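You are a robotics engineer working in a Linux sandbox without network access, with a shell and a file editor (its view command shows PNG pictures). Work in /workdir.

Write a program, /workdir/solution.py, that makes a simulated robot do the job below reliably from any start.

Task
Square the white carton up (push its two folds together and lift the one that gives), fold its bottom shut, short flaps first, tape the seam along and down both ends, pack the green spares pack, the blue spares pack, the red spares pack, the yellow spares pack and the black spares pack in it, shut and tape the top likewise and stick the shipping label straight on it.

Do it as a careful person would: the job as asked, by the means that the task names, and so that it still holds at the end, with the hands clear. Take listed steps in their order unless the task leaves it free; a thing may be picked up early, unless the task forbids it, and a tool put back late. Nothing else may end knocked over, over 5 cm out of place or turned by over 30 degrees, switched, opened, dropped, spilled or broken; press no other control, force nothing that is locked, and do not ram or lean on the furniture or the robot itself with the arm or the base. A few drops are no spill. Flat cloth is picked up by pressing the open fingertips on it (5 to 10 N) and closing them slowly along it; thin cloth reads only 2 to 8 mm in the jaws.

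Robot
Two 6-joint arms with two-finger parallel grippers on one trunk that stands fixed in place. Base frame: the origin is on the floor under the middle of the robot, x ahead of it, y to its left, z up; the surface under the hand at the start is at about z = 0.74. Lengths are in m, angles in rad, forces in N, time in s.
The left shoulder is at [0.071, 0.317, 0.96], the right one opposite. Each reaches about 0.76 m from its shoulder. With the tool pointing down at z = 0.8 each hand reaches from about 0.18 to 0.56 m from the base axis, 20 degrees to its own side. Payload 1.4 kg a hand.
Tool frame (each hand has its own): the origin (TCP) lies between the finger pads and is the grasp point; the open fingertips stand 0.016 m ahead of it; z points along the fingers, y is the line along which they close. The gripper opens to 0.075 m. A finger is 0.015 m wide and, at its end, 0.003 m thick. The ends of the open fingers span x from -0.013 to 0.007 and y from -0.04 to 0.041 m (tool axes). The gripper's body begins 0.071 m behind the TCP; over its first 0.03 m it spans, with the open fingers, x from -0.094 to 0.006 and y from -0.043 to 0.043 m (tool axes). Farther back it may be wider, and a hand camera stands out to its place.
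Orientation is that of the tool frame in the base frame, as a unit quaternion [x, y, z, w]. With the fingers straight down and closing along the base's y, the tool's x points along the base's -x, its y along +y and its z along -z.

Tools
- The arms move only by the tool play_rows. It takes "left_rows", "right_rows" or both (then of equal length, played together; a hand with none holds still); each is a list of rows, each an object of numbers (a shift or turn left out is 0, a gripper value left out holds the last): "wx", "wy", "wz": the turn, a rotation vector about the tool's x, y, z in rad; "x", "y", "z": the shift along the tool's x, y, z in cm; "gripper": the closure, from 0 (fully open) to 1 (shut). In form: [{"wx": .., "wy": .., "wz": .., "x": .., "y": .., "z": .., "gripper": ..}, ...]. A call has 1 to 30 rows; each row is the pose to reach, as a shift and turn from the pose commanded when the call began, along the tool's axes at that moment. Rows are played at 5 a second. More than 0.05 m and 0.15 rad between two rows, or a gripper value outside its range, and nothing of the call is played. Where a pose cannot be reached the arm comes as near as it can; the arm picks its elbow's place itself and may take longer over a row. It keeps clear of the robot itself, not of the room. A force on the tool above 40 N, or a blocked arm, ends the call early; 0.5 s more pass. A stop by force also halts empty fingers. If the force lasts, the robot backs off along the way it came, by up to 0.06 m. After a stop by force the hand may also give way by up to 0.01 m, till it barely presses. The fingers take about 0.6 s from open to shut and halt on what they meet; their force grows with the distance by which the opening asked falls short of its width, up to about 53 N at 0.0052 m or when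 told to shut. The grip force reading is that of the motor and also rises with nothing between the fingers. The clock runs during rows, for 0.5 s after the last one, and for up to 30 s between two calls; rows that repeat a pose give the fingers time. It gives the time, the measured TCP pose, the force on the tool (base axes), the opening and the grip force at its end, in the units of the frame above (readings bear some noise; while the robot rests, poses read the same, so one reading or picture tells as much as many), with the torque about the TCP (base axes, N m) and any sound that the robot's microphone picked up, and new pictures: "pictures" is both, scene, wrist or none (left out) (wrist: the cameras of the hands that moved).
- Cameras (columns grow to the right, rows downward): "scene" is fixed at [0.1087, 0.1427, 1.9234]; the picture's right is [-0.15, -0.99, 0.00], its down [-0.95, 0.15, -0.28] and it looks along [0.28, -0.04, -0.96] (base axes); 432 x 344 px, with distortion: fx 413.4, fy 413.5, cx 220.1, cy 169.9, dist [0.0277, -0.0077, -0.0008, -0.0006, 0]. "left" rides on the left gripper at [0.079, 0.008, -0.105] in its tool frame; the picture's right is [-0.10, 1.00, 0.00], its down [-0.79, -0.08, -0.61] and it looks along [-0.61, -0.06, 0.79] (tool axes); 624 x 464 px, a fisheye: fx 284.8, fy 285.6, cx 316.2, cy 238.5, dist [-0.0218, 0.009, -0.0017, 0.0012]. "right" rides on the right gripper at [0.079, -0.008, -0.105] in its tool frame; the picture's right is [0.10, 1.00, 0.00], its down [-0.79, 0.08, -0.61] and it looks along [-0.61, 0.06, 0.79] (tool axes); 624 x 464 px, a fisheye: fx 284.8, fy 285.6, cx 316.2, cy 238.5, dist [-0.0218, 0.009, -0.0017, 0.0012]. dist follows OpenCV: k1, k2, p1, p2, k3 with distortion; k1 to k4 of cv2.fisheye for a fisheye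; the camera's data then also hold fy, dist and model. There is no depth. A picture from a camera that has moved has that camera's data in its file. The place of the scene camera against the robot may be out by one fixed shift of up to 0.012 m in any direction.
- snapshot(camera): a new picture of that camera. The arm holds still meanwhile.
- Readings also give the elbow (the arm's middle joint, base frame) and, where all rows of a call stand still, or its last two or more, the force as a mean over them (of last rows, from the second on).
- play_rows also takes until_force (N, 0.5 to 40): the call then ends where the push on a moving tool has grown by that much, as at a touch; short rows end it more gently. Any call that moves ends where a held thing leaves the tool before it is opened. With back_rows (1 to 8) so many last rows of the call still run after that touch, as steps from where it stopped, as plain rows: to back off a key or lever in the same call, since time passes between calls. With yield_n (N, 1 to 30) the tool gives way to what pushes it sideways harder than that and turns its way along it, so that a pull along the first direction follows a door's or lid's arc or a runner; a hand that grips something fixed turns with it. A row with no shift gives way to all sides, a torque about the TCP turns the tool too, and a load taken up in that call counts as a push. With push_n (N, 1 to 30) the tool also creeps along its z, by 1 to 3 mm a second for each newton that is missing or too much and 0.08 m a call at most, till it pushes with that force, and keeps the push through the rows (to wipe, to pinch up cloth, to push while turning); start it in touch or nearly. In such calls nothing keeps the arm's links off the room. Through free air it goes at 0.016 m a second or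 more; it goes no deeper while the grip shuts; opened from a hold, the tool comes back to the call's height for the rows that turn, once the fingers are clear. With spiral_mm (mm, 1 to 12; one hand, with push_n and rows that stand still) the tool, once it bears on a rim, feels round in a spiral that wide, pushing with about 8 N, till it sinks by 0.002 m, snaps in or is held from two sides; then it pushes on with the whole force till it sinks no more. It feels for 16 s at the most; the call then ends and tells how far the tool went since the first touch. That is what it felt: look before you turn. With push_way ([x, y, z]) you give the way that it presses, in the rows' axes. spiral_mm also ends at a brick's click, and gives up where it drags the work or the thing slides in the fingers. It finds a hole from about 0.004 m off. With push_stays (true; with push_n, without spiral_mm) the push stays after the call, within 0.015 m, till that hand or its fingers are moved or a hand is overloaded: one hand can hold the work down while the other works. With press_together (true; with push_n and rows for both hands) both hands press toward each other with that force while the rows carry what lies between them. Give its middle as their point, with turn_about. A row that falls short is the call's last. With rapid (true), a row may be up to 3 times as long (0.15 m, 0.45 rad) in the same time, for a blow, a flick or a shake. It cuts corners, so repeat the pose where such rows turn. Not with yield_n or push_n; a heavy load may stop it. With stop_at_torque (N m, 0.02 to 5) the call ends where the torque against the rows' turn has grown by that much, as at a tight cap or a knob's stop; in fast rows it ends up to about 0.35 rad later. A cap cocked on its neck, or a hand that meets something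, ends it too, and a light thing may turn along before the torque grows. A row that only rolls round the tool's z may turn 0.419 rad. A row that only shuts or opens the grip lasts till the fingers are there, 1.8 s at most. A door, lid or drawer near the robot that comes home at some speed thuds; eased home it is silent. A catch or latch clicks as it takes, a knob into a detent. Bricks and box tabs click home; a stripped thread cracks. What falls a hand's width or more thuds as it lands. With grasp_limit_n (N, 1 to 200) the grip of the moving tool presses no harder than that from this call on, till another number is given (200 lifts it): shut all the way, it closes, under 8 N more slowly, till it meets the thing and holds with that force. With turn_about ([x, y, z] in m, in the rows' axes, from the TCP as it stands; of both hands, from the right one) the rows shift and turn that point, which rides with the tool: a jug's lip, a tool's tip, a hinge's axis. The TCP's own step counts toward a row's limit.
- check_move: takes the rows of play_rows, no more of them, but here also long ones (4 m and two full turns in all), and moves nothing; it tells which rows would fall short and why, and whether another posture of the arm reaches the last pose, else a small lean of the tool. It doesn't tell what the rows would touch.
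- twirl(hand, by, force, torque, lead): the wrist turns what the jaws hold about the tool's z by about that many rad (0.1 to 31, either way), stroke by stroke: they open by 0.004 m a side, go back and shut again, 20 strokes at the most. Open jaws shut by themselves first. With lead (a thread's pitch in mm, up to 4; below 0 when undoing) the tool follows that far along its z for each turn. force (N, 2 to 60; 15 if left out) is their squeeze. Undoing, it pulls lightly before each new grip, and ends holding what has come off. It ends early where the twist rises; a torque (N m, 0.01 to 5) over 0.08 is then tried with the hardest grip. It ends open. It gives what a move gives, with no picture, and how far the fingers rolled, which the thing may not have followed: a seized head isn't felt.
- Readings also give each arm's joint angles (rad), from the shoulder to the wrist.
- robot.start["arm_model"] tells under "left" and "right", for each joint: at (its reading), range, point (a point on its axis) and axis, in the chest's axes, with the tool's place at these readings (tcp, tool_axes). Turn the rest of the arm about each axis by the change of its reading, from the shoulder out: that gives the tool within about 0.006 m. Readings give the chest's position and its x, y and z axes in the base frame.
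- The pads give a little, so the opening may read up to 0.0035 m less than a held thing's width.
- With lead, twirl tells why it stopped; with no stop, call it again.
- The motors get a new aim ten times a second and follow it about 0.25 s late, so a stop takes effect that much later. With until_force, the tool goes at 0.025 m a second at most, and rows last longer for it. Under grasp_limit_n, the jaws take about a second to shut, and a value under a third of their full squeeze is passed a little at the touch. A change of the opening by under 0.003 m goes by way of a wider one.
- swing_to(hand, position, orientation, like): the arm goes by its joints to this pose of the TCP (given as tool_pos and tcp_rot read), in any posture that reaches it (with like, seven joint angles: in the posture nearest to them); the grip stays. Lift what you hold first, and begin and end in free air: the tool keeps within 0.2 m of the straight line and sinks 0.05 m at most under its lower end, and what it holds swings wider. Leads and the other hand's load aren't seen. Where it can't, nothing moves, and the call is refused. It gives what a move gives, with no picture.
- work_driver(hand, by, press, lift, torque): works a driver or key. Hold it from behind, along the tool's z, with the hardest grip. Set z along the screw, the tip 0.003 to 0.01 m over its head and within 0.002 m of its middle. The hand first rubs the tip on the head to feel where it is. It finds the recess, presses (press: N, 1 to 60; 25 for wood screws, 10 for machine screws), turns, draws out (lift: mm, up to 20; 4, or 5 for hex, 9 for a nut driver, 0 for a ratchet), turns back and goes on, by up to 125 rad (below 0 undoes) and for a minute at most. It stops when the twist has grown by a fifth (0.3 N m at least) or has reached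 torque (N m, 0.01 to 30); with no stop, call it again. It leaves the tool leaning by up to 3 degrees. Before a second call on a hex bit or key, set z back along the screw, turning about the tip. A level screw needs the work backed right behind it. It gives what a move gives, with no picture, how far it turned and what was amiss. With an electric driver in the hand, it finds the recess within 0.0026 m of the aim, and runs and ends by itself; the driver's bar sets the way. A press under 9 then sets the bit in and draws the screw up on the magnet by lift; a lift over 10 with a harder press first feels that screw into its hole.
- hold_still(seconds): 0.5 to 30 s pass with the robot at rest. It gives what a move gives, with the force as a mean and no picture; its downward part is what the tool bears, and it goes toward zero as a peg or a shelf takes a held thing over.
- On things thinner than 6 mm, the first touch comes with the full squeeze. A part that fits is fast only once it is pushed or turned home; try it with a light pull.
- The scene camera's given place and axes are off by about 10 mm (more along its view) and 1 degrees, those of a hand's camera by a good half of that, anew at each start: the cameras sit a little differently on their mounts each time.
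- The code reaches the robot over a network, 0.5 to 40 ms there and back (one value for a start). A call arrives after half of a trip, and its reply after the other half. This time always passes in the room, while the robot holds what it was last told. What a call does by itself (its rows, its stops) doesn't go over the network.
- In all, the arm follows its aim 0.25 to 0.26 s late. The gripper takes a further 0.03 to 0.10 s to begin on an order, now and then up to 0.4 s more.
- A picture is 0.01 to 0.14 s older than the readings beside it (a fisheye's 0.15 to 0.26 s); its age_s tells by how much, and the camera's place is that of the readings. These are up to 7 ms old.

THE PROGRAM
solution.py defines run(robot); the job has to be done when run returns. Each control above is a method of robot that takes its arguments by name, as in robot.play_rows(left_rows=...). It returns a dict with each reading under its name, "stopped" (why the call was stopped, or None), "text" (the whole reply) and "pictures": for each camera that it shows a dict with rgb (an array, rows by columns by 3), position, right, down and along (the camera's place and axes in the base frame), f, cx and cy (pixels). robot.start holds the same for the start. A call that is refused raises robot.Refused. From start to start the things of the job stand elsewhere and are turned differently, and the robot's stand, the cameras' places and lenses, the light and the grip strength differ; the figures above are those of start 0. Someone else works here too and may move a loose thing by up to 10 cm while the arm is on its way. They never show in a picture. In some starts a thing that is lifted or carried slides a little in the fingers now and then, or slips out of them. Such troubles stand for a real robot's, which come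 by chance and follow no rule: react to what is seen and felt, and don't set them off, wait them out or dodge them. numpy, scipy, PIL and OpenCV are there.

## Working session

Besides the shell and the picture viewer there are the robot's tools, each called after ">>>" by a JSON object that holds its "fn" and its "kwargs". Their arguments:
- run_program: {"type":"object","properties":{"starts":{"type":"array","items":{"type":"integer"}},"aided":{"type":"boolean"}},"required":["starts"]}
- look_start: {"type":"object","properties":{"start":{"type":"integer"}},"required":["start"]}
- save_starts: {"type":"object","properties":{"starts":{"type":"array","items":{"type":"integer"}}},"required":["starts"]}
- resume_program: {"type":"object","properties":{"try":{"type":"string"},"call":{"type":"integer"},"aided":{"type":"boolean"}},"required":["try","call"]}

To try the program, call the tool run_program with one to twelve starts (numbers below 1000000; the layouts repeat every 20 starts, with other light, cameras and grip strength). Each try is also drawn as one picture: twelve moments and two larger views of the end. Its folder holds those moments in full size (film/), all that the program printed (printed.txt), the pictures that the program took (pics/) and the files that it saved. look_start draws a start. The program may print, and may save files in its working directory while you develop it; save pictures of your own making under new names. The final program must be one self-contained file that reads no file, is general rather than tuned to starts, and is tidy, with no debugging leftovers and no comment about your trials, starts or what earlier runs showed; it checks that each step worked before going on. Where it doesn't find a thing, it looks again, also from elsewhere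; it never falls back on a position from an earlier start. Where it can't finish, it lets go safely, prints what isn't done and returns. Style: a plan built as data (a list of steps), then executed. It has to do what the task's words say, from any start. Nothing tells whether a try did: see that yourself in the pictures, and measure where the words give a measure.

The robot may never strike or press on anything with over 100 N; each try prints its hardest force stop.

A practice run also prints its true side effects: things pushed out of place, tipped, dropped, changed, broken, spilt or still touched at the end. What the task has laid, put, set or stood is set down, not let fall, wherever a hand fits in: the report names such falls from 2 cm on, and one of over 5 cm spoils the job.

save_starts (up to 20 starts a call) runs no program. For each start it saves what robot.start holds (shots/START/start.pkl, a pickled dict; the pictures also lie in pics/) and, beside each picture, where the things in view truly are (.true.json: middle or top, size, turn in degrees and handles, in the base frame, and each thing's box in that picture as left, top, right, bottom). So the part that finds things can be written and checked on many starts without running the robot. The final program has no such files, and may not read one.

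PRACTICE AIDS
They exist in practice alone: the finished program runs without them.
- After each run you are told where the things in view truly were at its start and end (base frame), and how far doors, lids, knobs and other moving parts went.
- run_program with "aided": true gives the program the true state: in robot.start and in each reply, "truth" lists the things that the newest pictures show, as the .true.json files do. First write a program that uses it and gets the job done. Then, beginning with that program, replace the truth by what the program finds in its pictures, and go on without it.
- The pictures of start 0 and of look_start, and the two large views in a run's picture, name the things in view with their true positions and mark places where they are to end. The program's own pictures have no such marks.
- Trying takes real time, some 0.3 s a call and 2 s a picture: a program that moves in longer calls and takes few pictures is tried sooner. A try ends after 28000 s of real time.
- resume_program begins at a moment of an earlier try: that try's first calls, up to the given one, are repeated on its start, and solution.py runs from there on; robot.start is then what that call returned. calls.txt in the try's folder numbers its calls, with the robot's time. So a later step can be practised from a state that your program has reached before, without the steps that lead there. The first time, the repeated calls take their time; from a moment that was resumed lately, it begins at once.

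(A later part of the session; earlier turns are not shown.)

```bash
cd /workdir; cat src/g_eyes.py src/n_run.py src/dev2.py src/dev.py; cat w/ed.py w/tw.py
```

```text
from d_see import *
from f_plan import *

USUAL_ERRORS = np.r_[0.006, 0.01, 0.012, 0.06, 0.025, 0.04, [0.02] * 3, [0.006] * 3, [0.01] * 3]
TIP_CORNERS = np.array([[0.0058, side * 0.039, 0.0155] for side in (-1, 1)])
WIDE, CLOSE = (40, 28, 18, 10, 6, 4), (12, 7, 4)
MISFIT = 0.03


class Eyes:
    """Looks with the hands' cameras and keeps the places of the things up to date."""

    def __init__(self, planner):
        self.planner, self.rig, self.things = planner, planner.rig, planner.things
        self.table_colours = {}

    def view(self, arm):
        """A new picture by this hand, once it has come to rest, with the robot masked out."""
        self.rig.settle()
        picture = self.rig.robot.snapshot(camera=arm.hand)["pictures"][arm.hand]
        if arm not in self.table_colours:
            self.table_colours[arm] = table_colour(Camera(picture, *arm.camera(arm.q)))
        view = View(arm, picture, self.table_colours[arm])
        own, other = (self.planner.outline(each, each.q) for each in (arm, self.rig.other(arm)))
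        view.hide_balls(np.r_[own[:7], other])
        view.hide(corners_of(TRUNK[0]))
        for part in (*np.split(own[FINGERS], 2), own[FINGERS.stop:][:6]):
            view.hide((part[:, None, :3] + (part[:, None, 3:] + 0.003) * np.r_[np.eye(3), -np.eye(3)]).reshape(-1, 3))
        return view

    def look(self, arms, target, distance=0.32, slope=55, swing=0, spread=0.0):
        """Views of a point, or of one beside it for each hand, from about this far, this steeply and this much from the hand's own side."""
        changes = sorted(product((0, 1, 2, -1), (0, 1, -1, 2), (0, 1, -1, 2, -2), (0, 2, -2)), key=np.linalg.norm)
        options = [(distance + 0.04 * d, slope + 10 * s, swing + 20 * w, 20 * r) for d, s, w, r in changes]
        goals, partner = {}, () if len(arms) == 2 else None
        for arm in arms:
            aim = lambda *option: [self.planner.viewpoint(arm, target + Y * arm.side * spread, *option)]
            goals[arm] = aim(*self.planner.choose(arm, "look", options, aim, partner=partner))[0]
            partner = self.planner.posed(arm, goals[arm])
        self.planner.go(goals)
        return [self.view(arm) for arm in arms]

    def fingertips(self, views):
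        """The pixels of a hand's open fingertips: the ends of what stays dark in all of its views."""
        light = np.max([view.log[..., 1] for view in views], axis=0)
        tips = []
        for u, v in views[0].pixels(Frame(*views[0].arm.pose(views[0].q))(TIP_CORNERS)).astype(int) - 35:
            rows, columns = np.nonzero(cv2.resize(light[v:v + 70, u:u + 70], None, fx=4, fy=4, interpolation=cv2.INTER_CUBIC) < -0.45)
            if not len(rows):
                raise Trouble("a fingertip does not show in its hand's pictures")
            tips.append([u + (columns[rows < rows.min() + 6].mean() - 1.5) / 4, v + (rows.min() - 1.5) / 4])
        return np.array(tips)

    def calibrate(self, views, things, reaches):
        """Find how each arm's readings and camera are off, from varied views of the same things."""
        own = {arm: [view for view in views if view.arm is arm] for arm in self.rig.arms}
        tips = {arm: self.fingertips(own[arm]) for arm in own}
        middles = {arm: arm_base(arm.hand) + [0.3, 0, -0.15] for arm in own}

        def place_cameras(errors):
            doubts = []
            for arm, arm_errors in zip(own, np.split(errors, 2)):
                arm.errors = arm_errors
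                for view in own[arm]:
                    view.p, view.R = arm.camera(view.q)
                doubts += [arm.errors / USUAL_ERRORS, (view.pixels(Frame(*arm.pose(view.q))(TIP_CORNERS)) - tips[arm]).ravel() / 0.6,
                           (arm.pose(joints_for(arm.hand, middles[arm], DOWN)[0])[0] - middles[arm]) / 0.002]
            return np.concatenate(doubts)

        matches = fit(views, things, reaches, np.concatenate([arm.errors for arm in own]), place_cameras)
        for arm in own:
            arm.goal = Goal(*arm.pose(arm.aim))
        return matches

    def spot(self, thing, views, low, high, yaws=None):
        """Place a thing where the views show it within an area; tells whether they do."""
        match, frame = search(views, thing.pattern, low, high, rad(thing.yaws if yaws is None else yaws))
        seen = thing.moved(frame)
        if match < 0.48 or thing.outlines and fit(views, [seen], CLOSE)[0] < 8:
            return False
        thing.frame = seen.frame
        return True

    def find(self, arm, name):
        """Look for a thing round its last place, from one side after another; gives the views that show it."""
        thing = self.things[name]
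        for distance, slope, swing, within in ((0.28, 65, 0, 0.13), (0.38, 60, 40, 0.25), (0.4, 55, -30, 0.4)):
            views = self.look([arm], thing.frame(thing.centre), distance, slope, swing)
            if self.spot(thing, views, thing.frame.p[:2] - within, thing.frame.p[:2] + within):
                return views
        raise Trouble(f"the {name} is not to be seen")

    def confirm(self, arm, name):
        """See from where the hand is that a thing is still there, and exactly where."""
        thing = self.things[name]
        if not self.spot(thing, [self.view(arm)], thing.frame.p[:2] - 0.015, thing.frame.p[:2] + 0.015, np.degrees(thing.frame.yaw) + np.arange(-12, 13, 4)):
            self.find(arm, name)
            raise Trouble(f"the {name} was not where it had been")

    def misfit(self, views, carton, slack=0.0):
        """How much of the views contradicts a supposed carton: table seen in it, and card seen beside it."""
        filled = [corners_of(box, 0.012 + slack) for name, thing in {**self.things, "carton": carton}.items() if name != "table" for box in thing.boxes()]
        table_top = self.things["table"].frame(block([*(TABLE_SIZE - 0.08), 0], [*TABLE_SIZE / 2, 0]))
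        body = carton.frame(carton.solids[0] - slack * np.sign(carton.solids[0] - carton.centre) * [1, 1, 0])
        wrong, area = 0, 1
        for view in views:
            inside = view.within(body) & view.clear
            if carton.raised():
                inside &= ~view.cover(np.vstack(carton.raised()))
            beside = view.cover(table_top) & view.cover(carton.frame(resting((0.5, 0.7, 0.3)))) & ~view.cover(*filled) & view.clear
            amiss = inside & (view.maps["table"] > 200) | beside & (view.maps["wall"] > 200)
            wrong += np.sum(cv2.erode(amiss, np.ones((5, 5))))
            area += np.sum(inside)
        return wrong / area

    def match_carton(self, views, carton, shift):
        """How many points of a carton's outline match the views once it is fitted to them from beside its place, and that fit."""
        carton = carton.but(frame=carton.frame.then([*shift, 0]))
        matches = fit(views, [carton], WIDE)[0]
        return matches * (self.misfit(views, carton) < MISFIT), carton

    def find_carton(self, arms=None, others=()):
        """Look at the carton from one side after another, till it is found as supposed or as one of the others; gives the views."""
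        supposed = self.things["carton"]
        for distance, slope, swing in ((0.42, 55, 20), (0.46, 60, 45), (0.46, 65, -10)):
            views = self.look(arms or self.rig.arms, supposed.frame(supposed.centre * [1, 1, 0]), distance, slope, swing, 0.05)
            for shift in sorted(product((0, -0.08, 0.08), repeat=2), key=np.linalg.norm):
                matches, carton = max((self.match_carton(views, carton, shift) for carton in (supposed, *others)),
                                      key=lambda match: match[0] * (1.3 if match[1].stance == supposed.stance else 1))
                if matches >= 20 * len(views):
                    self.things["carton"] = carton
                    return views
        raise Trouble(f"the carton is not to be seen as it should be ({supposed.stance})")

    def confirm_carton(self, *arms):
        """See from where the hands are that the carton is still there."""
        if self.misfit([self.view(arm) for arm in arms], self.things["carton"], 0.006) > MISFIT:
            raise Trouble("the carton was not where it had been")

    def taped(self, views):
        """The least share of the seam, and of a stretch down either end, that the views show covered with tape."""
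        top, shares = self.things["carton"].top, []
        stretches = [(UP, grid([-0.006, 0.006], np.linspace(-0.115, 0.115, 47), SKIN))]
        stretches += [(way, grid([-0.006, 0.006], -np.linspace(0.008, 0.04, 9), way[1] * (HALF_LENGTH + SKIN))[..., [0, 2, 1]]) for way in (Y, -Y)]
        for normal, points in stretches:
            seen = np.array([view.shows("tape", top(points)) for view in views if (top.local(view.p) - points[0, 0]) @ normal > 0.03])
            seen = seen[np.isfinite(seen)]
            shares.append(np.mean(seen > 0.4) if len(seen) else 0)
        return min(shares)

    def label_slant(self, views):
        """The angle, in degrees, between the carton's edges and the lines of print on its top."""
        points = grid(np.arange(-0.08, 0.08, 0.001), np.arange(-0.11, 0.11, 0.001), SKIN)
        angles, sharpness, area = np.arange(-45, 45.0), 0, 0
        for view in views:
            light, clear = (view.sample(self.things["carton"].top(points), image) for image in (view.log[..., 0].copy(), view.clear))
            ink = points[(cv2.morphologyEx(light, cv2.MORPH_BLACKHAT, np.ones((11, 11))) > 0.18) & (clear > 0)]
            lines = [np.histogram(ink @ rz(rad(angle))[:, 1], np.arange(-0.1505, 0.15, 0.002))[0] for angle in angles]
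            sharpness, area = sharpness + np.sum(np.diff(lines) ** 2, axis=1), max(area, len(ink))
        if area < 400:
            raise Trouble("the label does not show on the carton")
        return angles[np.argmax(sharpness)]
from m_label import *

PLAN = [
    ("find the carton", calibrate),
    ("find the other things", survey),
    ("lay the tape gun ready", ready_gun),
    ("move the packs out of the way", make_room),
    ("square the carton up", square_up),
    ("turn the carton bottom up", tip_over, "on flaps", "turn"),
    ("move the carton to where its bottom is shut", shift, "bottom"),
    ("fold the short bottom flaps", fold_short_flaps, "bottom", 132),
    ("fold the long bottom flaps", fold_long_flaps, "bottom"),
    ("tape the bottom", tape_seam, "bottom"),
    ("lay the carton on its side", tip_over, "on side", "pack"),
    ("stand the carton on its bottom", tip_over, "upright", "pack"),
    *[(f"pack the {colour} spares pack", stow, colour) for colour in PACKS],
    ("move the carton to where its top is shut", shift, "top"),
    ("fold the short top flaps", fold_short_flaps, "top", 124),
    ("fold the long top flaps", fold_long_flaps, "top"),
    ("tape the top", tape_seam, "top"),
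    ("move the carton to where it is labelled", slide, "label"),
    ("lay the shipping label on the carton", lay_label),
    ("press the shipping label down", press_label),
    ("put the tape gun back", return_gun),
    ("take the hands clear", Job.let_go),
]
ATTEMPTS = 4


def attempt(job, action, *arguments):
    """Tells whether an action went through."""
    try:
        action(job, *arguments)
    except (Trouble, job.rig.robot.Refused) as trouble:
        print(f"Trouble: {trouble}.")
        return False
    return True


def run(robot):
    job = Job(robot)
    for number, (what, *step) in enumerate(PLAN):
        for tries in range(ATTEMPTS):
            job.retrying = tries > 0
            if attempt(job, *step):
                break
            attempt(job, Job.let_go)
        else:
            print("Not done: " + "; ".join(what for what, *_ in PLAN[number:]) + ".")
            return
    print("The carton is packed, taped and labelled.")
"""development runner: runs steps of PLAN with logging, checkpoints for resume"""
from n_run import *
from dev import Spy,sys,time,pickle,glob,os,traceback
import copy as cp, g_eyes, b_rig, io
def key(r): return np.r_[r['clock']*.0002,r['left_tool_pos'],r['right_tool_pos'],r['left_gripper_width'],r['right_gripper_width']]
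def freeze(job):
    r,l,v=job.rig.robot,job.rig.last,job.__dict__.pop('first_views',None); job.rig.robot=job.rig.last=None
    b=pickle.dumps(job); job.rig.robot,job.rig.last,job.first_views=r,l,v; return b
def diff(f,p,yaw,per=360): return '(%+.0f %+.0f %+.1f)'%(*(1000*(f.p[:2]-np.array(p)[:2])),wrap(np.degrees(f.yaw)-yaw,per))
LOG=io.StringIO()
def log(*a): print(*a,file=LOG)
def where(): return next((f'{f.name}:{f.lineno}' for f in traceback.extract_stack()[::-1] if os.path.basename(f.filename)[:2] in('k_','l_','m_','j_') and f.name not in('move','go')),'')
def instrument(S):
    if hasattr(Rig,'_play'): return
    Rig._play,Eyes._misfit,search0,fit0=Rig.play,Eyes.misfit,g_eyes.search,g_eyes.fit
    def play(g,paths,**k):
        try: g._play(paths,**k)
        finally:
            r=g.last; log(f'#{g.robot.n} t={r["clock"]:.0f} {where()}',*[f'{a.hand[0].upper()} e{((a.where(a.goal.point)-a.goal.spot)*1000).round().astype(int)} F{np.round(r[a.hand+"_contact_force"]).astype(int)} w{a.width*1000:.1f} m{a.margin(a.goal):.2f}' for a in paths],r.get('heard',''),r['stopped'] or '')
    def misfit(e,v,c,*a): m=e._misfit(v,c,*a); log(f'   #{e.rig.robot.n} misfit {m:.3f}',c.stance,c.slant,c.frame.p[:2],'%.1f'%np.degrees(c.frame.yaw)); return m
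    def search(*a): r=search0(*a); log('   search %.2f'%r[0],a[1][0][0]); return r
    def fit(v,t,re,*a): r=fit0(v,t,re,*a); LOG.write(f'   fit {r} {len(v)}'+'\n'*(re is CLOSE or len(v)>5)); return r
    taped0=Eyes.taped
    def taped(*a): r=taped0(*a); log('   taped %.2f'%r); return r
    Eyes.taped=taped
    Rig.play,Eyes.misfit,g_eyes.search,g_eyes.fit=play,misfit,search,fit
def state(S,job):
    T=S.T; o=''
    for n,t in job.things.items():
        if n in PACKS and n in T: o+=n[:3]+diff(t.frame,T[n]['centre'],T[n]['yaw'],180)
        if n=='gun' and 'handles' in T.get('red tape gun',{}): o+=' gun'+diff(t.frame,T['red tape gun']['handles'][0],T['red tape gun']['yaw'])
        if n=='feeder' and 'shipping label' in T: o+=' lab'+diff(t.frame,T['shipping label']['centre'],T['shipping label']['yaw']+90)
        if n=='carton' and t.stance in('on flaps','upright') and 'inside' in T: o+=' box'+diff(t.frame,T['inside']['top'],T['inside']['yaw']+90,180)
    return o+' '+' '.join(''.join(w[0] for w in n.split())+f"={t['now']:.0f}" for n,t in sorted(T.items()) if 'now' in t and t['n']>=S.n-3)
def runner(until=99,extra=None,attempts=1,skip=(),before=None):
    def run(robot):
        S=Spy(robot); S.say=log; instrument(S); marks=[]; first=0
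        if robot.start.get('clock',0)>0:
            best=(9,None)
            for f in sorted(glob.glob('/workdir/runs/*/job.pkl'))[-40:]:
                for k,*a in pickle.load(open(f,'rb')):
                    d=np.abs(k-key(robot.start)).max()
                    if d<=best[0]: best=(d,a)
            if best[0]>.003: print('NO MATCH',best[0])
            first,b,S.n,T=best[1]; job=pickle.loads(b); S.T={**T,**S.T}; job.rig.robot=S; job.rig.note(robot.start)
            if 'carton' in job.things and job.carton.stance=='flat': job.carton.slant=2
            if hasattr(job,'homes'): job.gun_home=job.homes.get('gun')
            first=[s[0] for s in PLAN].index(first)+1
        else: job=Job(S); job.rig.last=robot.start
        try:
            if before: before(S,job)
            for i,(what,action,*args) in list(enumerate(PLAN))[first:until]:
                if i in skip: continue
                for k in range(attempts):
                    job.retrying=k>0
                    try: action(job,*args); break
                    except Trouble as e:
                        if k==attempts-1: raise
                        print('TROUBLE',S.n,what,e); log('TROUBLE',e); job.let_go()
                marks.append((key(job.rig.last),what,freeze(job),S.n,dict(S.T)))
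                log(f'== {i} {what}',state(S,job)); print(S.n,end=' ')
            if extra: extra(S,job)
        except Exception: print('\n',[f'{f.name}:{f.lineno}' for f in traceback.extract_tb(sys.exc_info()[2])][1:],repr(sys.exc_info()[1])[:200])
        finally:
            pickle.dump(marks,open('job.pkl','wb')); pickle.dump(S.log,open('log.pkl','wb')); open('trace.txt','w').write(LOG.getvalue()); print('t',job.rig.last['clock'],'real',round(time.time()-S.t0))
    return run
from b_rig import *
import sys,time,pickle,glob,os,traceback,copy
np.set_printoptions(precision=3,suppress=True,linewidth=200)
class Spy:
    """wraps robot: logs and keeps truth"""
    def __init__(s,robot):
        s.r=robot; s.start=robot.start; s.Refused=robot.Refused; s.T={}; s.n=0; s.log=[]; s.upd(robot.start); s.t0=time.time()
    def upd(s,r):
        for t in r.get('truth',[]):
            n=t['name'].replace('white carton ','')
            if n=='spares pack': n={0.09:'green',0.085:'blue',0.075:'red',0.062:'yellow',0.06:'black'}.get(max(t['size']),n)
            t['n']=s.n; s.T[n]=t
    def __getattr__(s,name):
        if name.startswith('__'): raise AttributeError(name)
        def f(**kw):
            r=getattr(s.r,name)(**kw); s.n+=1; s.upd(r)
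            s.log.append((s.n,name,kw,{k:v for k,v in r.items() if k not in('pictures',)}))
            for k in r:
                if 'out of reach' in k: s.__dict__.get('say',print)(f'  #{s.n}',k,r[k])
            return r
        return f
    def ang(s,only=''):
        o=''
        for n,t in sorted(s.T.items()):
            if 'now' in t and t['n']==s.n and (only in n or 'wall' in n): o+=' '+''.join(w[0] for w in n.split())+f"={t['now']:.0f}"
        return o
    def show(s,*names):
        for n in names:
            t=s.T.get(n)
            if t: print('   ',n,{k:v for k,v in t.items() if k in('centre','top','yaw','tilt','pivot','axis','now')},'' if t['n']==s.n else 'STALE')
def st(g,tag='',arms=None):
    for a in arms or g.arms:
        G=a.goal; print(f'#{g.robot.n} t={g.last["clock"]} {tag} {a.hand[0]}',a.where(G.point),'err',((a.where(G.point)-G.spot)*1000).round(1),np.degrees(rotvec(a.pose()[1]@G.R.T)).round(1),'F',g.last[a.hand+'_contact_force'],'w',a.width,'m %.2f'%a.margin(G))
def tip(spot,R,**k): return Goal(spot,R,TIP,**k)
def session(fn):
    """decorator: builds spy and rig, restores the arms on resume, saves logs"""
    def run(robot):
        S=Spy(robot); marks=[]
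        key=lambda r:np.r_[r['clock']*.002,r['left_tool_pos'],r['right_tool_pos'],r['left_gripper_width'],r['right_gripper_width']]
        if robot.start.get('clock',0)>0:
            best=(9,None)
            for f in sorted(glob.glob('/workdir/runs/*/arms.pkl'))[-60:]:
                for k,*a in pickle.load(open(f,'rb')):
                    d=np.abs(k-key(robot.start)).max()
                    if d<=best[0]: best=(d,a)
            if best[0]>.003: print('NO AIM',best[0])
            g=Rig.__new__(Rig); g.robot=S; g.arms,S.n,T=best[1]; S.T={**T,**S.T}; g.left,g.right=g.arms; g.note(robot.start)
        else:
            g=Rig(S); g.last=robot.start
            for k,e in pickle.load(open('/workdir/w/errors.pkl','rb')):
                if np.abs(k-robot.start['pictures']['scene']['position']).max()<1e-4:
                    for a in g.arms: a.errors=e[a.hand]; a.goal=Goal(*a.pose())
        def w(*a,_f=g.play,**k):
            try: _f(*a,**k)
            finally: marks.append((key(g.last),copy.deepcopy(g.arms),S.n,dict(S.T)))
        g.play=w; g.snap=lambda *c:[S.snapshot(camera=x) for x in c]
        try: fn(S,g)
        except Exception: print([f'{f.name}:{f.lineno}' for f in traceback.extract_tb(sys.exc_info()[2])],repr(sys.exc_info()[1])[:200])
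        finally:
            pickle.dump(marks,open('arms.pkl','wb')); pickle.dump(S.log,open('log.pkl','wb')); print('real',round(time.time()-S.t0))
    return run
def sub(p,*pairs):
    p='/workdir/src/'+p+'.py' if '/' not in p else p
    s=open(p).read()
    for a,b in zip(pairs[::2],pairs[1::2]):
        if '...' in a and a not in s:
            h,t=a.split('...'); assert s.count(h)==1,(p,h,s.count(h)); i=s.index(h); j=s.index(t,i+len(h))+len(t) if t else len(s); s=s[:i]+b+s[j:]
        else:
            assert s.count(a)==1,(p,a,s.count(a)); s=s.replace(a,b)
    open(p,'w').write(s)
"""trace with truth of walls: tw.py run from to [names]"""
import sys,pickle,glob,re
d=sorted(glob.glob(f'/workdir/runs/{sys.argv[1]}*'))[-1]
L=pickle.load(open(d+'/log.pkl','rb')); tr={}
for l in open(d+'/trace.txt'):
    m=re.match(r'#(\d+) t=(.*)',l)
    if m: tr[int(m[1])]=re.sub(r'\[ +','[',re.sub(' +',' ',m[2]))[:150]
only=sys.argv[4] if len(sys.argv)>4 else ''
last={}
for n,nm,kw,r in L:
    if int(sys.argv[2])<=n<=int(sys.argv[3]):
        T={t['name'].replace('white carton ',''):t for t in r.get('truth',[])}
        now={''.join(w[0] for w in k.split()):'%.0f'%abs(t['now']) for k,t in sorted(T.items()) if 'now' in t and only in k}
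        if 'inside' in T: now['in']='%s %.0f'%(T['inside']['top'],T['inside']['yaw']+90)
        if 'shipping label' in T and only=='lab': t=T['shipping label']; now['lab']='%s %.0f t%.0f'%(t['centre'],t['yaw'],t.get('tilt',0))
        ch={k:v for k,v in now.items() if last.get(k)!=v}; last.update(now)
        if n in tr or ch: print(n,tr.get(n,nm),'|',*[f'{k}={v}' for k,v in ch.items()])
```

```bash
cd /workdir; cat src/i_layout.py src/f_plan.py; cat src/b_body.py
```

```text
from h_poses import *


class Knack:
    """A piece of hand work on the carton: keys(arm, carton, *style) gives its telling goals in one of its styles.

    raised names the flaps that stand up meanwhile, and beside(carton) gives the goals of the tape gun meanwhile. The first
    style that leaves enough room is used.
    """

    def __init__(self, hand, what, keys, styles=((),), width=0.0, raised=(), burden=NOTHING, beside=lambda carton: [],
                 touch=("carton",), enough=ROOMY):
        self.hand, self.what, self.keys, self.styles, self.raised, self.beside = hand, what, keys, list(styles), raised, beside
        self.shape, self.touch, self.enough = dict(width=width, burden=burden), touch, enough


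def clamp_knacks(slope):
    keys = lambda arm, carton: [clamping(arm, carton.middle, slope, out) for out in (0, 0.03)]
    return [Knack(hand, "clamp the carton", keys, width=0.06) for hand in SIDE]


def pinch_knack(flap, styles, raised):
    keys = lambda arm, carton, *style: [pinching(arm, carton.top, flap, style, *key) for key in ((81, 0), (81, 0.05), (40, 0), (0, 0), (0, 0.07))]
    return Knack("left", f"pinch the {flap} flap", keys, styles, 0.01, raised)


def stow_knack(colour):
    return Knack("left", f"stow the {colour} pack", lambda arm, carton, grasp: stowing(carton, colour, grasp)[::-1], zip(pack_grasps(colour)),
                 PACKS[colour][1] + 0.008, tuple(FLAP_WAYS))


def label_knack(feeder):
    def keys(arm, carton, tilt, *hold):
        return (label_pinching(offered_label(feeder), tilt, *hold)[:2] + label_holding(offered_label(feeder), LABEL_PEEL, tilt, *hold)
                + label_holding(label_place(carton.top), [LABEL_LAY[0], LABEL_LAY[-1], (-0.04, 0.012)], LABEL_TILT, *hold))

    styles = [(tilt, slew, camera) for tilt in (25, 35, 45, 55) for slew in sorted(range(-75, 16, 15), key=abs) for camera in (1, -1) if camera * slew >= -45]
    return Knack("right", "handle the label", keys, styles, 0.02, touch=("carton", "feeder"), enough=0.012)


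DAB_STYLES = sorted(product((0, 15, 30), (0, 20, -20, 35, -35), (0, -90, 90)), key=lambda style: np.abs(style) @ [1, 1, 0.3])
SLEWS = [(0,), (10,), (-10,), (20,), (-20,), (30,)]
BACK = Knack("left", "back the carton", lambda arm, carton, slew: [backing(carton.frame, *key, slew) for key in ((0, 0.01, 0.05), (0, 0.01, 0), (65, 0, 0))], SLEWS)
PRY = Knack("right", "pry the carton", lambda arm, carton, slew: [prying(carton.frame, *key, slew) for key in ((2, 0.015, 0.05), (2, 0.015, 0), (75, 0, 0))], SLEWS)
LIFT_FOLD = Knack("right", "lift the fold", lambda arm, carton, slew: [bending(carton.frame, *key, slew) for key in ((20, 0.03, 0.03), (20, 0, 0), (65, 0, 0))],
                  SLEWS, 0.045)
SQUARE = [Knack("left", "back the carton", lambda arm, carton: [backing(carton.frame, 95, out, out) for out in (0, 0.04)]),
          Knack("right", "bend the carton", lambda arm, carton: [bending(carton.frame, 65, 0.06, 0.04), bending(carton.frame, 129)], width=0.02)]
HOIST = [Knack(hand, "lift the carton", lambda arm, carton: [hoisting(arm, carton, up) for up in (0, 0.055)], width=0.05) for hand in SIDE]
FOLD = [Knack(hand, "fold a short flap", lambda arm, carton: [folding(arm, carton.top, *key) for key in ((0, 0.035), (60,), (124,))],
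              raised=("far", "near")) for hand in SIDE]
SINK = Knack("right", "hold the short flaps", lambda arm, carton: [sinking(carton.top, up) for up in (0, 0.07)], width=JAWS)
PINCH = {"far": pinch_knack("far", product((0.102,), (45, 55, 35, 65), (1,)), ("near",)),
         "near": pinch_knack("near", product((0.11,), (80, 90, 70, 100), (-1, 1)), ())}
CREASE = Knack("right", "crease the flaps", lambda arm, carton: [creasing(arm, carton.top, flap, 85, off) for flap in PINCH for off in (0, 0.065)])
STRADDLE = Knack("left", "hold the seam", lambda arm, carton: [straddling(arm, carton.top, up) for up in (0, 0.06)], width=JAWS)
TAPE = Knack("right", "run the tape gun", lambda arm, carton: taping(carton.top, TAPE_START + TAPE_UP[2::5] + TAPE_ON + TAPE_DOWN[2:4] + TAPE_EASE + TAPE_CUT),
             width=0.022, burden=GUN_IN_HAND)
ANCHOR = Knack("left", "hold the carton down", lambda arm, carton, spot, style: [dabbing(arm, carton.top(spot), style, up) for up in (0, 0.03)],
               product([(x, y, SKIN) for x in (0, -0.05) for y in (0.05, 0, -0.05)], product((30, 40), (0, 15, -15), (0, -90))),
               beside=lambda carton: taping(carton.top, TAPE_ON[-1:] + TAPE_DOWN[2::3]))
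SEAL = [TAPE, PINCH["near"], PINCH["far"], STRADDLE, CREASE, SINK, *FOLD, ANCHOR]
STOW = {colour: stow_knack(colour) for colour in PACKS}

# Where the carton is worked on: its stance there, the work, and the places (x, y, yaw) to choose from.
STATIONS = {
    "square": ("tube", SQUARE + clamp_knacks(TURN_FROM), ((0.42, 0.4, 0.44, 0.38), (0.04, 0, 0.08), (0,))),
    "turn": ("on flaps", clamp_knacks(TURN_TO) + HOIST, ((0.42, 0.4, 0.44), (0, 0.04), (0,))),
    "bottom": ("on flaps", clamp_knacks(TURN_FROM) + HOIST + SEAL, ((0.45, 0.43, 0.47, 0.41), (-0.06, -0.08, -0.04, -0.1, -0.02), (4, 0, 10))),
    "pack": ("upright", clamp_knacks(TURN_TO) + HOIST + list(STOW.values()), ((0.42, 0.4, 0.44), (0.04, 0, 0.08), (0,))),
    "top": ("upright", clamp_knacks(SLIDING) + HOIST + SEAL, ((0.47, 0.45, 0.49, 0.43), (-0.08, -0.06, -0.1, -0.04, -0.01), (4, 0, 10, -6))),
    "label": ("upright", clamp_knacks(SLIDING), ((0.42, 0.39, 0.45, 0.36, 0.48), (0, 0.04, 0.08, 0.12, 0.16), (0,))),
}


class Layout:
    """Chooses where and in what style the work is done, and keeps the room for it free."""

    def __init__(self, planner):
        self.planner, self.rig, self.things = planner, planner.rig, planner.things
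        self.stations, self.reserved = {}, NOTHING

    def fixtures(self):
        return {name: self.things[name] for name in ("table", "sheet", "feeder")}

    def try_knack(self, knack, carton, things, beat=-1.0):
        """The room that a knack has at a carton, its best style, and balls that outline the arm at it."""
        arm, shut = getattr(self.rig, knack.hand), Carton(carton.frame, carton.stance, shut=90)
        shut.flaps.update(dict.fromkeys(knack.raised, 0))
        shut.hollow = len(knack.raised) == 4
        partner = np.vstack([NOTHING] + [self.planner.posed(self.rig.right, goal, **TAPE.shape) for goal in knack.beside(carton)])
        keys = lambda *style: knack.keys(arm, carton, *style)
        room, style = self.planner.best(arm, knack.styles, keys, beat, knack.enough, touch=knack.touch, things={**things, "carton": shut},
                                        partner=partner, **knack.shape)
        return room, style, [] if style is None else [self.planner.posed(arm, goal, **knack.shape) for goal in keys(*style)]

    def style(self, knack, carton=None):
        style = self.try_knack(knack, carton or self.things["carton"], self.things, TIGHT)[1]
        if style is None:
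            raise Trouble(f"the {knack.hand} hand has no room to {knack.what}")
        return style

    def choose_station(self, name, more_knacks=(), clear_of=()):
        """Choose the place that leaves a station's work the most room; gives balls that outline that work."""
        stance, knacks, choices = STATIONS[name]
        fixed, least, needed = self.fixtures(), 0.1 ** 2, None
        for x, y, yaw in product(*choices):
            carton = Carton(standing(x, y, rad(yaw)), stance)
            balls = [carton.frame.balls(carton.balls())]
            lack = min(box_gaps(balls[0], [box for thing in (*fixed.values(), *clear_of) for box in thing.boxes()]).min() - ROOMY, 0) ** 2
            for knack in (*knacks, *more_knacks):
                if lack < least:
                    room, _, outlines = self.try_knack(knack, carton, fixed, knack.enough - np.sqrt(least - lack) - 0.001)
                    lack, balls = lack + max(knack.enough - room, 0) ** 2, balls + outlines * (knack is not TAPE)
            if lack < least:
                least, self.stations[name], needed = lack - 1e-5, carton, np.vstack(balls)
        if needed is None:
            raise Trouble("the table has no room for the work")
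        return needed

    def choose_stations(self):
        flat = self.things["carton"]
        needed = [balls for knack in (BACK, PRY, LIFT_FOLD) for balls in self.try_knack(knack, flat, self.fixtures())[2]]
        before = flat.frame
        for name in list(STATIONS)[:-1]:
            needed.append(self.choose_station(name))
            carton = self.stations[name]
            needed += [before.toward(carton.frame, share).balls(carton.balls()) for share in (0, 0.33, 0.67)]
            before = carton.frame
        self.choose_station("label", [label_knack(self.things["feeder"])], [self.things["gun"]])
        needed = np.vstack(needed)
        self.reserved = needed[needed[:, 2] - needed[:, 3] < TABLE + 0.1]

    def spare(self, thing):
        """How far a thing is from the room that the work needs."""
        return box_gaps(self.reserved, thing.boxes()).min()

    def free_places(self, name, xs, ys, yaws, apart, spare):
        """Places on the table where a thing is clear of the others and of the work, the nearest first."""
        thing, table = self.things[name], self.things["table"].frame
        others, balls = [box for other in self.things if other != name for box in self.things[other].boxes()], thing.balls()
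        for x, y, yaw in sorted(product(xs, ys, yaws), key=lambda place: np.hypot(*(thing.frame.p[:2] - place[:2]))):
            frame = standing(x, y, rad(yaw))
            on_table = np.abs(table.local(frame(np.vstack(thing.solids[-3:])))[:, :2] - TABLE_SIZE / 2) < TABLE_SIZE / 2 - 0.02
            if on_table.all() and box_gaps(frame.balls(balls), others).min() > apart and self.spare(thing.moved(frame)) > spare:
                yield frame
from b_rig import *
from e_world import *
from scipy.sparse.csgraph import dijkstra

LEVER = np.array([0.45, 0.45, 0.35, 0.25, 0.2, 0.12])
ROOMY, TIGHT = 0.025, -0.008
FINGERS, PALM_END = slice(12, 32), 44


class Planner:
    """Finds poses and ways that are within reach and clear of the robot and of the things on the table."""

    def __init__(self, rig, things):
        self.rig, self.things = rig, things
        self.dice = np.random.default_rng(0)

    def outline(self, arm, q, width=None, burden=None):
        tool = np.r_[hand_balls(arm.width if width is None else width), arm.burden if burden is None else burden]
        return arm_balls(arm.hand, q + arm.errors[:6], tool) + [*arm.errors[6:9], 0]

    def posed(self, arm, goal=None, **shape):
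        return self.outline(arm, arm.motors(goal or arm.goal)[0], **shape)

    def gauge(self, arm, touch=(), things=None, partner=None, **shape):
        """A function that gives the arm's least gap at given motor angles; fingers and load may touch the named things."""
        things = self.things if things is None else things
        hard = np.array(TRUNK + [box for name, thing in things.items() if name not in touch for box in thing.boxes()])
        soft = np.array([box for name in touch if name in things for box in things[name].boxes()])
        if partner is None:
            partner = self.posed(self.rig.other(arm))

        def gap(q):
            balls = self.outline(arm, q, **shape)
            body = np.delete(balls[:PALM_END], FINGERS, 0)[2:]
            above = balls[:, 2] - balls[:, 3] - TABLE
            least = min(box_gaps(balls[2:], hard).min(), above.min() + (ROOMY if touch else 0), above[FINGERS.stop:PALM_END].min(),
                        ball_gaps(balls[FINGERS.start:], balls[:7]).min() + 0.01)
            if len(soft):
                least = min(least, box_gaps(body, soft).min())
            return min(least, ball_gaps(balls, partner).min()) if len(partner) else least
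        return gap

    def rate(self, arm, goals, gap, beat=-1.0):
        """The least room, in metres, that these goals leave to joint limits and obstacles."""
        least, angles = ROOMY, []
        for goal in goals:
            q, margin = arm.motors(goal)
            least = min(least, 0.15 * margin)
            if least <= beat:
                return least
            angles.append(q)
        for q in angles:
            least = min(least, gap(q))
            if least <= beat:
                break
        return least

    def best(self, arm, options, goals_for, beat=-1.0, enough=ROOMY, **scene):
        """The room left by the option whose goals leave the most, and that option; earlier ones are preferred."""
        gap, choice = self.gauge(arm, **scene), None
        for option in options:
            room = self.rate(arm, goals_for(*option), gap, beat + 0.001)
            if room > beat + 0.001:
                beat, choice = room, option
                if room >= enough - 0.001:
                    break
        return beat, choice

    def choose(self, arm, what, options, goals_for, **scene):
        room, choice = self.best(arm, options, goals_for, TIGHT, **scene)
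        if choice is None:
            raise Trouble(f"the {arm.hand} hand has no room to {what}")
        return choice

    def route(self, arm, goal, **scene):
        """Goals that take the arm by its joints to a goal, round whatever is in the way."""
        gap = self.gauge(arm, width=max(arm.width, opening(goal.grip)) if goal.grip is not None else None, **scene)
        ends = np.array([arm.motors(arm.goal)[0], arm.motors(goal)[0]])
        slack = np.array([gap(q) for q in ends])

        def free(q):
            return gap(q) > min(ROOMY, *(slack + 0.1 * np.linalg.norm((ends - q) * LEVER, axis=1))) - 0.004

        def passable(a, b):
            steps = np.linspace(a, b, 3 + int(np.linalg.norm((b - a) * LEVER) / 0.02))[1:-1]
            return all(map(free, steps[self.dice.permutation(len(steps))]))

        nodes, verdicts = list(ends), {}
        for count in (0, 40, 80, 160):
            for _ in range(count):
                end = (arm.goal, goal)[self.dice.integers(2)]
                q = arm.motors(end.but(UP * self.dice.uniform(0, 0.2) - end.R[:, 2] * self.dice.uniform(0, 0.08) + self.dice.normal(0, 0.03, 3)))[0]
                q = q + self.dice.integers(2) * (self.dice.random(6) * (ends[self.dice.integers(2)] - q) + self.dice.normal(0, count / 300, 6))
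                q = np.clip(q, Q_LOW + 0.08, Q_HIGH - 0.08)
                if free(q) and np.allclose(arm.motors(Goal(*arm.pose(q)))[0], q):
                    nodes.append(q)
            cost = np.linalg.norm((np.array(nodes)[:, None] - nodes) * LEVER, axis=2) + 0.02
            while True:
                for (i, j), verdict in verdicts.items():
                    cost[i, j] = cost[j, i] = cost[i, j] * verdict
                before = dijkstra(cost, indices=1, return_predecessors=True)[1]
                if before[0] < 0:
                    break
                path = [0]
                while path[-1] != 1:
                    leg = tuple(sorted((path[-1], before[path[-1]])))
                    if leg not in verdicts:
                        verdicts[leg] = passable(nodes[leg[0]], nodes[leg[1]])
                    if not verdicts[leg]:
                        break
                    path.append(before[path[-1]])
                else:
                    return [Goal(*arm.pose(nodes[k])) for k in path[1:-1]] + [goal]
        raise Trouble(f"the {arm.hand} hand finds no clear way to {goal.spot.round(3)}")

    def go(self, goals, rest=0, speed=0.22, **scene):
        """Take the arms to their goals through free air: together if that is clear, else one after the other."""
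        pace = dict(speed=speed, spin=0.72, by_joints=True, rest=rest)
        if len(goals) == 2:
            ways = {arm: self.route(arm, goal, partner=(), **scene) for arm, goal in goals.items()}
            legs = max(map(len, ways.values()))
            tracks = []
            for arm, way in ways.items():
                angles = [arm.motors(goal)[0] for goal in [arm.goal] + way + way[-1:] * (legs - len(way))]
                tracks.append([self.outline(arm, q) for a, b in zip(angles, angles[1:]) for q in np.linspace(a, b, 16)])
            gaps = [ball_gaps(*pair).min() for pair in zip(*tracks)]
            if min(gaps) > min(ROOMY, gaps[0], gaps[-1]) - 0.002:
                return self.rig.move(ways, **pace)
            if ball_gaps(tracks[0][-1], tracks[1][0]).min() < ball_gaps(tracks[0][0], tracks[1][-1]).min():
                goals = dict(reversed(goals.items()))
        for arm, goal in goals.items():
            self.rig.move({arm: self.route(arm, goal, **scene)}, **pace)

    def viewpoint(self, arm, target, distance, slope, swing, roll=0):
        """The goal that has the hand's camera look at a target, which shows a little above the fingers."""
        x, y = (target - arm_base(arm.hand))[:2]
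        sight = rz(np.arctan2(y, x) - arm.side * rad(swing)) @ ry(rad(slope)) @ axes(X, -Y) @ rz(arm.side * rad(roll))
        return Goal(target - sight[:, 2] * distance, sight @ rx(-0.25) @ arm.eye[1].T, arm.eye[0])

    def varied_views(self, arm, target, count):
        """Clear viewpoints that differ as much as may be in the joints, in an order that is short to travel."""
        gap = self.gauge(arm)
        goals = [self.viewpoint(arm, target, *option) for option in product((0.34, 0.42), (42, 55, 70), (-30, 0, 30, 60), (-80, -40, 0, 40, 80))]
        goals = [goal for goal in goals if self.rate(arm, [goal], gap, 0.02) > 0.02]
        angles = np.array([arm.motors(goal)[0] for goal in [arm.goal] + goals]) * [1, 1, 1, 1, 1.3, 0.8]
        apart = np.linalg.norm(angles[:, None] - angles, axis=2)
        chosen, tour = [0], [0]
        while len(chosen) <= count:
            chosen.append(np.argmax(apart[chosen].min(0)))
        while len(tour) < len(set(chosen)):
            tour.append(min(set(chosen) - set(tour), key=apart[tour[-1]].__getitem__))
        return [goals[k - 1] for k in tour[1:]]


def at_rest(arm):
    return Goal([0.27, 0.33 * arm.side, 0.99], rz(-arm.side * 0.8) @ DOWN)
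from a_base import *

FINGER = np.array([[0.002, 0.0015, 0.013, 0.003], [-0.005, 0.0015, 0.013, 0.003], [-0.018, 0.002, -0.003, 0.003],
                   [0.003, 0.004, -0.02, 0.004], [-0.033, 0.003, -0.02, 0.004], [0, 0.01, -0.04, 0.006],
                   [-0.055, 0.006, -0.042, 0.006], [0, 0.018, -0.062, 0.008], [-0.045, 0.018, -0.062, 0.008],
                   [-0.089, 0.012, -0.058, 0.008]])
PALM = np.array([[x, y, -0.082, 0.011] for x in (-0.084, -0.004) for y in (-0.033, 0, 0.033)]
                + [[-CRANK, 0, -0.095, 0.03], [-CRANK, 0, -0.125, 0.03], [-CRANK, 0, -HAND, 0.035],
                   [0.01, 0, -0.128, 0.007], [0.045, 0, -0.128, 0.007], [0.087, 0, -0.12, 0.018]])


class Frame:
    """A place and axes in the base frame."""

    def __init__(self, p, R=np.eye(3)):
        self.p, self.R = np.array(p, float), R
        self.yaw = np.arctan2(R[1, 0], R[0, 0])

    def __call__(self, points):
        return np.asarray(points, float) @ self.R.T + self.p

    def local(self, points):
        return (np.asarray(points, float) - self.p) @ self.R

    def then(self, p=(0, 0, 0), R=np.eye(3)):
        return Frame(self(p), self.R @ R)

    def toward(self, other, share):
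        return Frame(self.p + share * (other.p - self.p), self.R @ turned(share * rotvec(self.R.T @ other.R)))

    def box(self, size, middle=(0, 0, 0), R=np.eye(3)):
        return np.c_[self.R @ R, self(middle), np.asarray(size) / 2]

    def balls(self, balls):
        return np.c_[self(balls[:, :3]), balls[:, 3]]


def standing(x, y, yaw, z=TABLE):
    return Frame([x, y, z], rz(yaw))


def hand_balls(width):
    """Balls (middle and radius, tool axes) that outline a hand opened this wide."""
    finger = FINGER + [0, width / 2, 0, 0]
    return np.r_[finger, finger * [1, -1, 1, 1], PALM]


def arm_balls(hand, q, tool):
    """Balls that outline an arm, followed by those that ride with its tool."""
    (shoulder, elbow, wrist, knuckle, tcp), R = arm_points(hand, q)
    swivel = rz(q[0])
    ridge = elbow - swivel @ ry(q[1] + q[2])[:, 0] * 0.06
    housing = Frame(knuckle, swivel @ ry(q[1] + q[2] + q[3]))([[-0.064, 0, -0.032], [-0.066, 0, -0.002]])
    middles = [shoulder + (elbow - shoulder) * k for k in (0, 0.25, 0.5, 0.75, 1)]
    middles += [ridge + (wrist - ridge) * k for k in (0.2, 0.4, 0.6, 0.8, 1)] + list(housing)
    radii = [0.055, 0.038, 0.038, 0.038, 0.052, 0.043, 0.041, 0.041, 0.041, 0.041, 0.03, 0.031]
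    return np.r_[np.c_[middles, radii], Frame(tcp, R).balls(tool)]


def box_gaps(balls, boxes):
    """The distance of each ball from the nearest box."""
    boxes = np.asarray(boxes)
    d = np.abs((balls[None, :, :3] - boxes[:, None, :, 3]) @ boxes[:, :, :3]) - boxes[:, None, :, 4]
    return (np.linalg.norm(np.maximum(d, 0), axis=2) + np.minimum(d.max(2), 0)).min(0) - balls[:, 3]


def ball_gaps(balls, others):
    """The distance of each ball from the nearest of the others."""
    return (np.linalg.norm(balls[:, None, :3] - others[:, :3], axis=2) - others[:, 3]).min(1) - balls[:, 3]


BASE = Frame([0, 0, 0])
TRUNK = [BASE.box([0.28, 0.88, 0.03], [0, 0, 0.885]), BASE.box([0.09, 0.09, 1.5], [-0.05, 0, 0.75]), BASE.box([0.2, 0.28, 0.16], [-0.04, 0, 1.45])]
```

```bash
cd /workdir; cat w/rooms.py; cat solution.py; ls runs | tail -14; python w/tw.py 082_start35 240 275 flap
```

```text
"""rooms of each knack at the chosen stations: rooms.py layouts"""
from dry2 import *
def f(i):
    J,E=setup(i); J.rest(*J.arms); J.layout.choose_stations(); o=f'{i}:'
    for n,c in J.layout.stations.items():
        o+=f' {n}({c.frame.p[0]:.2f},{c.frame.p[1]:.2f},{np.degrees(c.frame.yaw):.0f})'
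        for k in STATIONS[n][1]:
            r=J.layout.try_knack(k,c,J.layout.fixtures())[0]
            if r<.018: o+=f' {k.hand[0]}:{k.what.replace("the ","")[:10]}={r*1000:.0f}'
    return o
from multiprocessing import Pool
for r in Pool(2).imap(f,[int(a) for a in sys.argv[1:]] or sorted(pickle.load(open('/workdir/w/layouts.pkl','rb')))): print(r)
import sys; sys.path.insert(0,'/workdir/src')
from dev2 import *
def before(S,job):
    play=Rig.play
    def fine(g,paths,**k):
        if where() in('fold_long_flap:208',):
            a=g.left; A,B=a.goal,paths[a][-1]; g.settle(); S.snapshot(camera='right')
            for s in np.linspace(0,1,7):
                play(g,{a:[A.toward(B,s)]},**k); T=S.T
                print([T[n]['now'] for n in('back bottom flap','left bottom flap','right bottom flap','left wall','front bottom flap')],T['white carton']['tilt'],T['white carton']['centre'],g.last['left_contact_force'],g.last['left_torque'][1],a.width)
            S.snapshot(camera='right'); S.snapshot(camera='left'); raise Exception
        else: play(g,paths,**k)
    Rig.play=fine
run=runner(attempts=1,before=before)
071_start33
072_start33
073_start33
074_start33
075_start33
076_start33
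077_start33
078_start33
079_start33
080_start33
081_start33
082_start35
082_start36
083_start35
240 snapshot | fbf=1 lbf=1 ltf=0 rbf=0 rtf=0 in=[0.446, -0.066, 0.921] 3
242 448 fold_short_flaps:170 L e[-3 -7 -9] F[3 0 1] w0.0 m0.91 R e[-1 -1 -2] F[-4 1 0] w0.0 m0.03  | bbf=0
246 455 fold_short_flaps:172 L e[-4 -4 -9] F[4 -4 1] w0.0 m0.84 R e[0 2 -1] F[0 2 4] w0.0 m0.55  | bbf=2 lbf=144 rbf=128 in=[0.452, -0.077, 0.921] 1
247 hold_still | rbf=130
248 470 fold_short_flaps:176 L e[1 -7 -8] F[4 -3 1] w0.0 m0.97 R e[2 -2 -1] F[-4 1 -2] w0.0 m0.32  | lbf=87 rbf=78 in=[0.453, -0.077, 0.921] 1
250 476 locate:97 L e[-3 -13 -2] F[1 1 0] w0.0 m0.21 R e[-2 1 -1] F[0 -1 0] w0.0 m0.21  |
254 482 fold_long_flap:189 R e[-3 1 -2] F[-4 -2 -3] w74.8 m0.34 L e[-2 -7 -3] F[-6 0 -1] w52.1 m0.23  | ftf=2
258 485 fold_long_flap:191 R e[-5 -3 -5] F[-2 0 4] w74.8 m0.61  | ftf=1 lbf=107 rbf=106 in=[0.454, -0.076, 0.921] 1
259 487 fold_long_flap:194 L e[0 -4 -8] F[-7 0 -1] w52.1 m0.12  | lbf=106 rbf=107
260 488 fold_long_flap:195 L e[1 -4 -8] F[-8 2 1] w2.6 m0.12  | bbf=0 fbf=2 lbf=105 in=[0.459, -0.074, 0.921] 2
261 491 fold_long_flap:199 L e[4 -4 -3] F[2 0 3] w2.6 m0.28  | bbf=57 ftf=3 lbf=103 rbf=108 in=[0.454, -0.074, 0.921] 2
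262 492 fold_long_flap:202 R e[4 -2 -3] F[-3 -1 -1] w74.8 m0.34  | lbf=88 rbf=88
263 495 fold_long_flap:203 R e[0 -1 -1] F[5 2 2] w0.0 m0.38 L e[4 -4 -4] F[0 0 6] w2.6 m0.28  | bbf=58
264 497 fold_long_flap:208 R e[4 2 2] F[2 1 6] w0.0 m0.40 L e[3 -5 36] F[-4 4 28] w6.2 m0.35  | bbf=59 lbf=87 in=[0.458, -0.073, 0.938] 0
265 498 fold_long_flap:209 R e[14 3 22] F[-7 -4 30] w0.0 m0.59  | bbf=67 fbf=8 lbf=88 ltf=3 rbf=89 in=[0.463, -0.073, 0.935] 1
266 500 fold_long_flap:210 L e[10 -4 28] F[2 1 14] w11.7 m0.39  | bbf=72 fbf=11 lbf=89 ltf=4 in=[0.467, -0.072, 0.934] 1
267 501 fold_long_flap:211 L e[6 -8 18] F[5 -10 6] w12.1 m0.37  | fbf=13 ltf=32 in=[0.463, -0.031, 0.925] 1
268 502 fold_long_flap:212 R e[16 41 17] F[-2 9 22] w0.0 m0.64  | bbf=73 ltf=35 in=[0.465, -0.026, 0.922] 2
269 504 let_go:104 R e[7 6 11] F[3 1 6] w7.9 m0.76  | bbf=72 fbf=14 lbf=88 ltf=38 in=[0.464, -0.024, 0.919] 2
270 play_rows | bbf=68 fbf=13 ltf=34 rbf=88 in=[0.462, -0.025, 0.923] 1
271 swing_to | bbf=64 fbf=11 ltf=31 in=[0.46, -0.026, 0.926] 1
272 508 let_go:107 R e[2 0 0] F[1 2 -2] w7.9 m0.45  | bbf=58 fbf=10 ltf=30 in=[0.457, -0.028, 0.927] 0
273 512 rest:31 L e[28 -33 4] F[8 0 11] w18.3 m0.15 R e[2 0 1] F[2 1 2] w7.9 m0.17  | bbf=77 btf=34 fbf=41 lbf=89 ltf=19 rbf=89 in=[0.258, 0.244, 0.897] -18
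274 play_rows | bbf=62 fbf=20 lbf=88 ltf=11 in=[0.267, 0.16, 0.878] -11
275 swing_to | bbf=60 fbf=19 ltf=15 in=[0.267, 0.139, 0.873] -10
```

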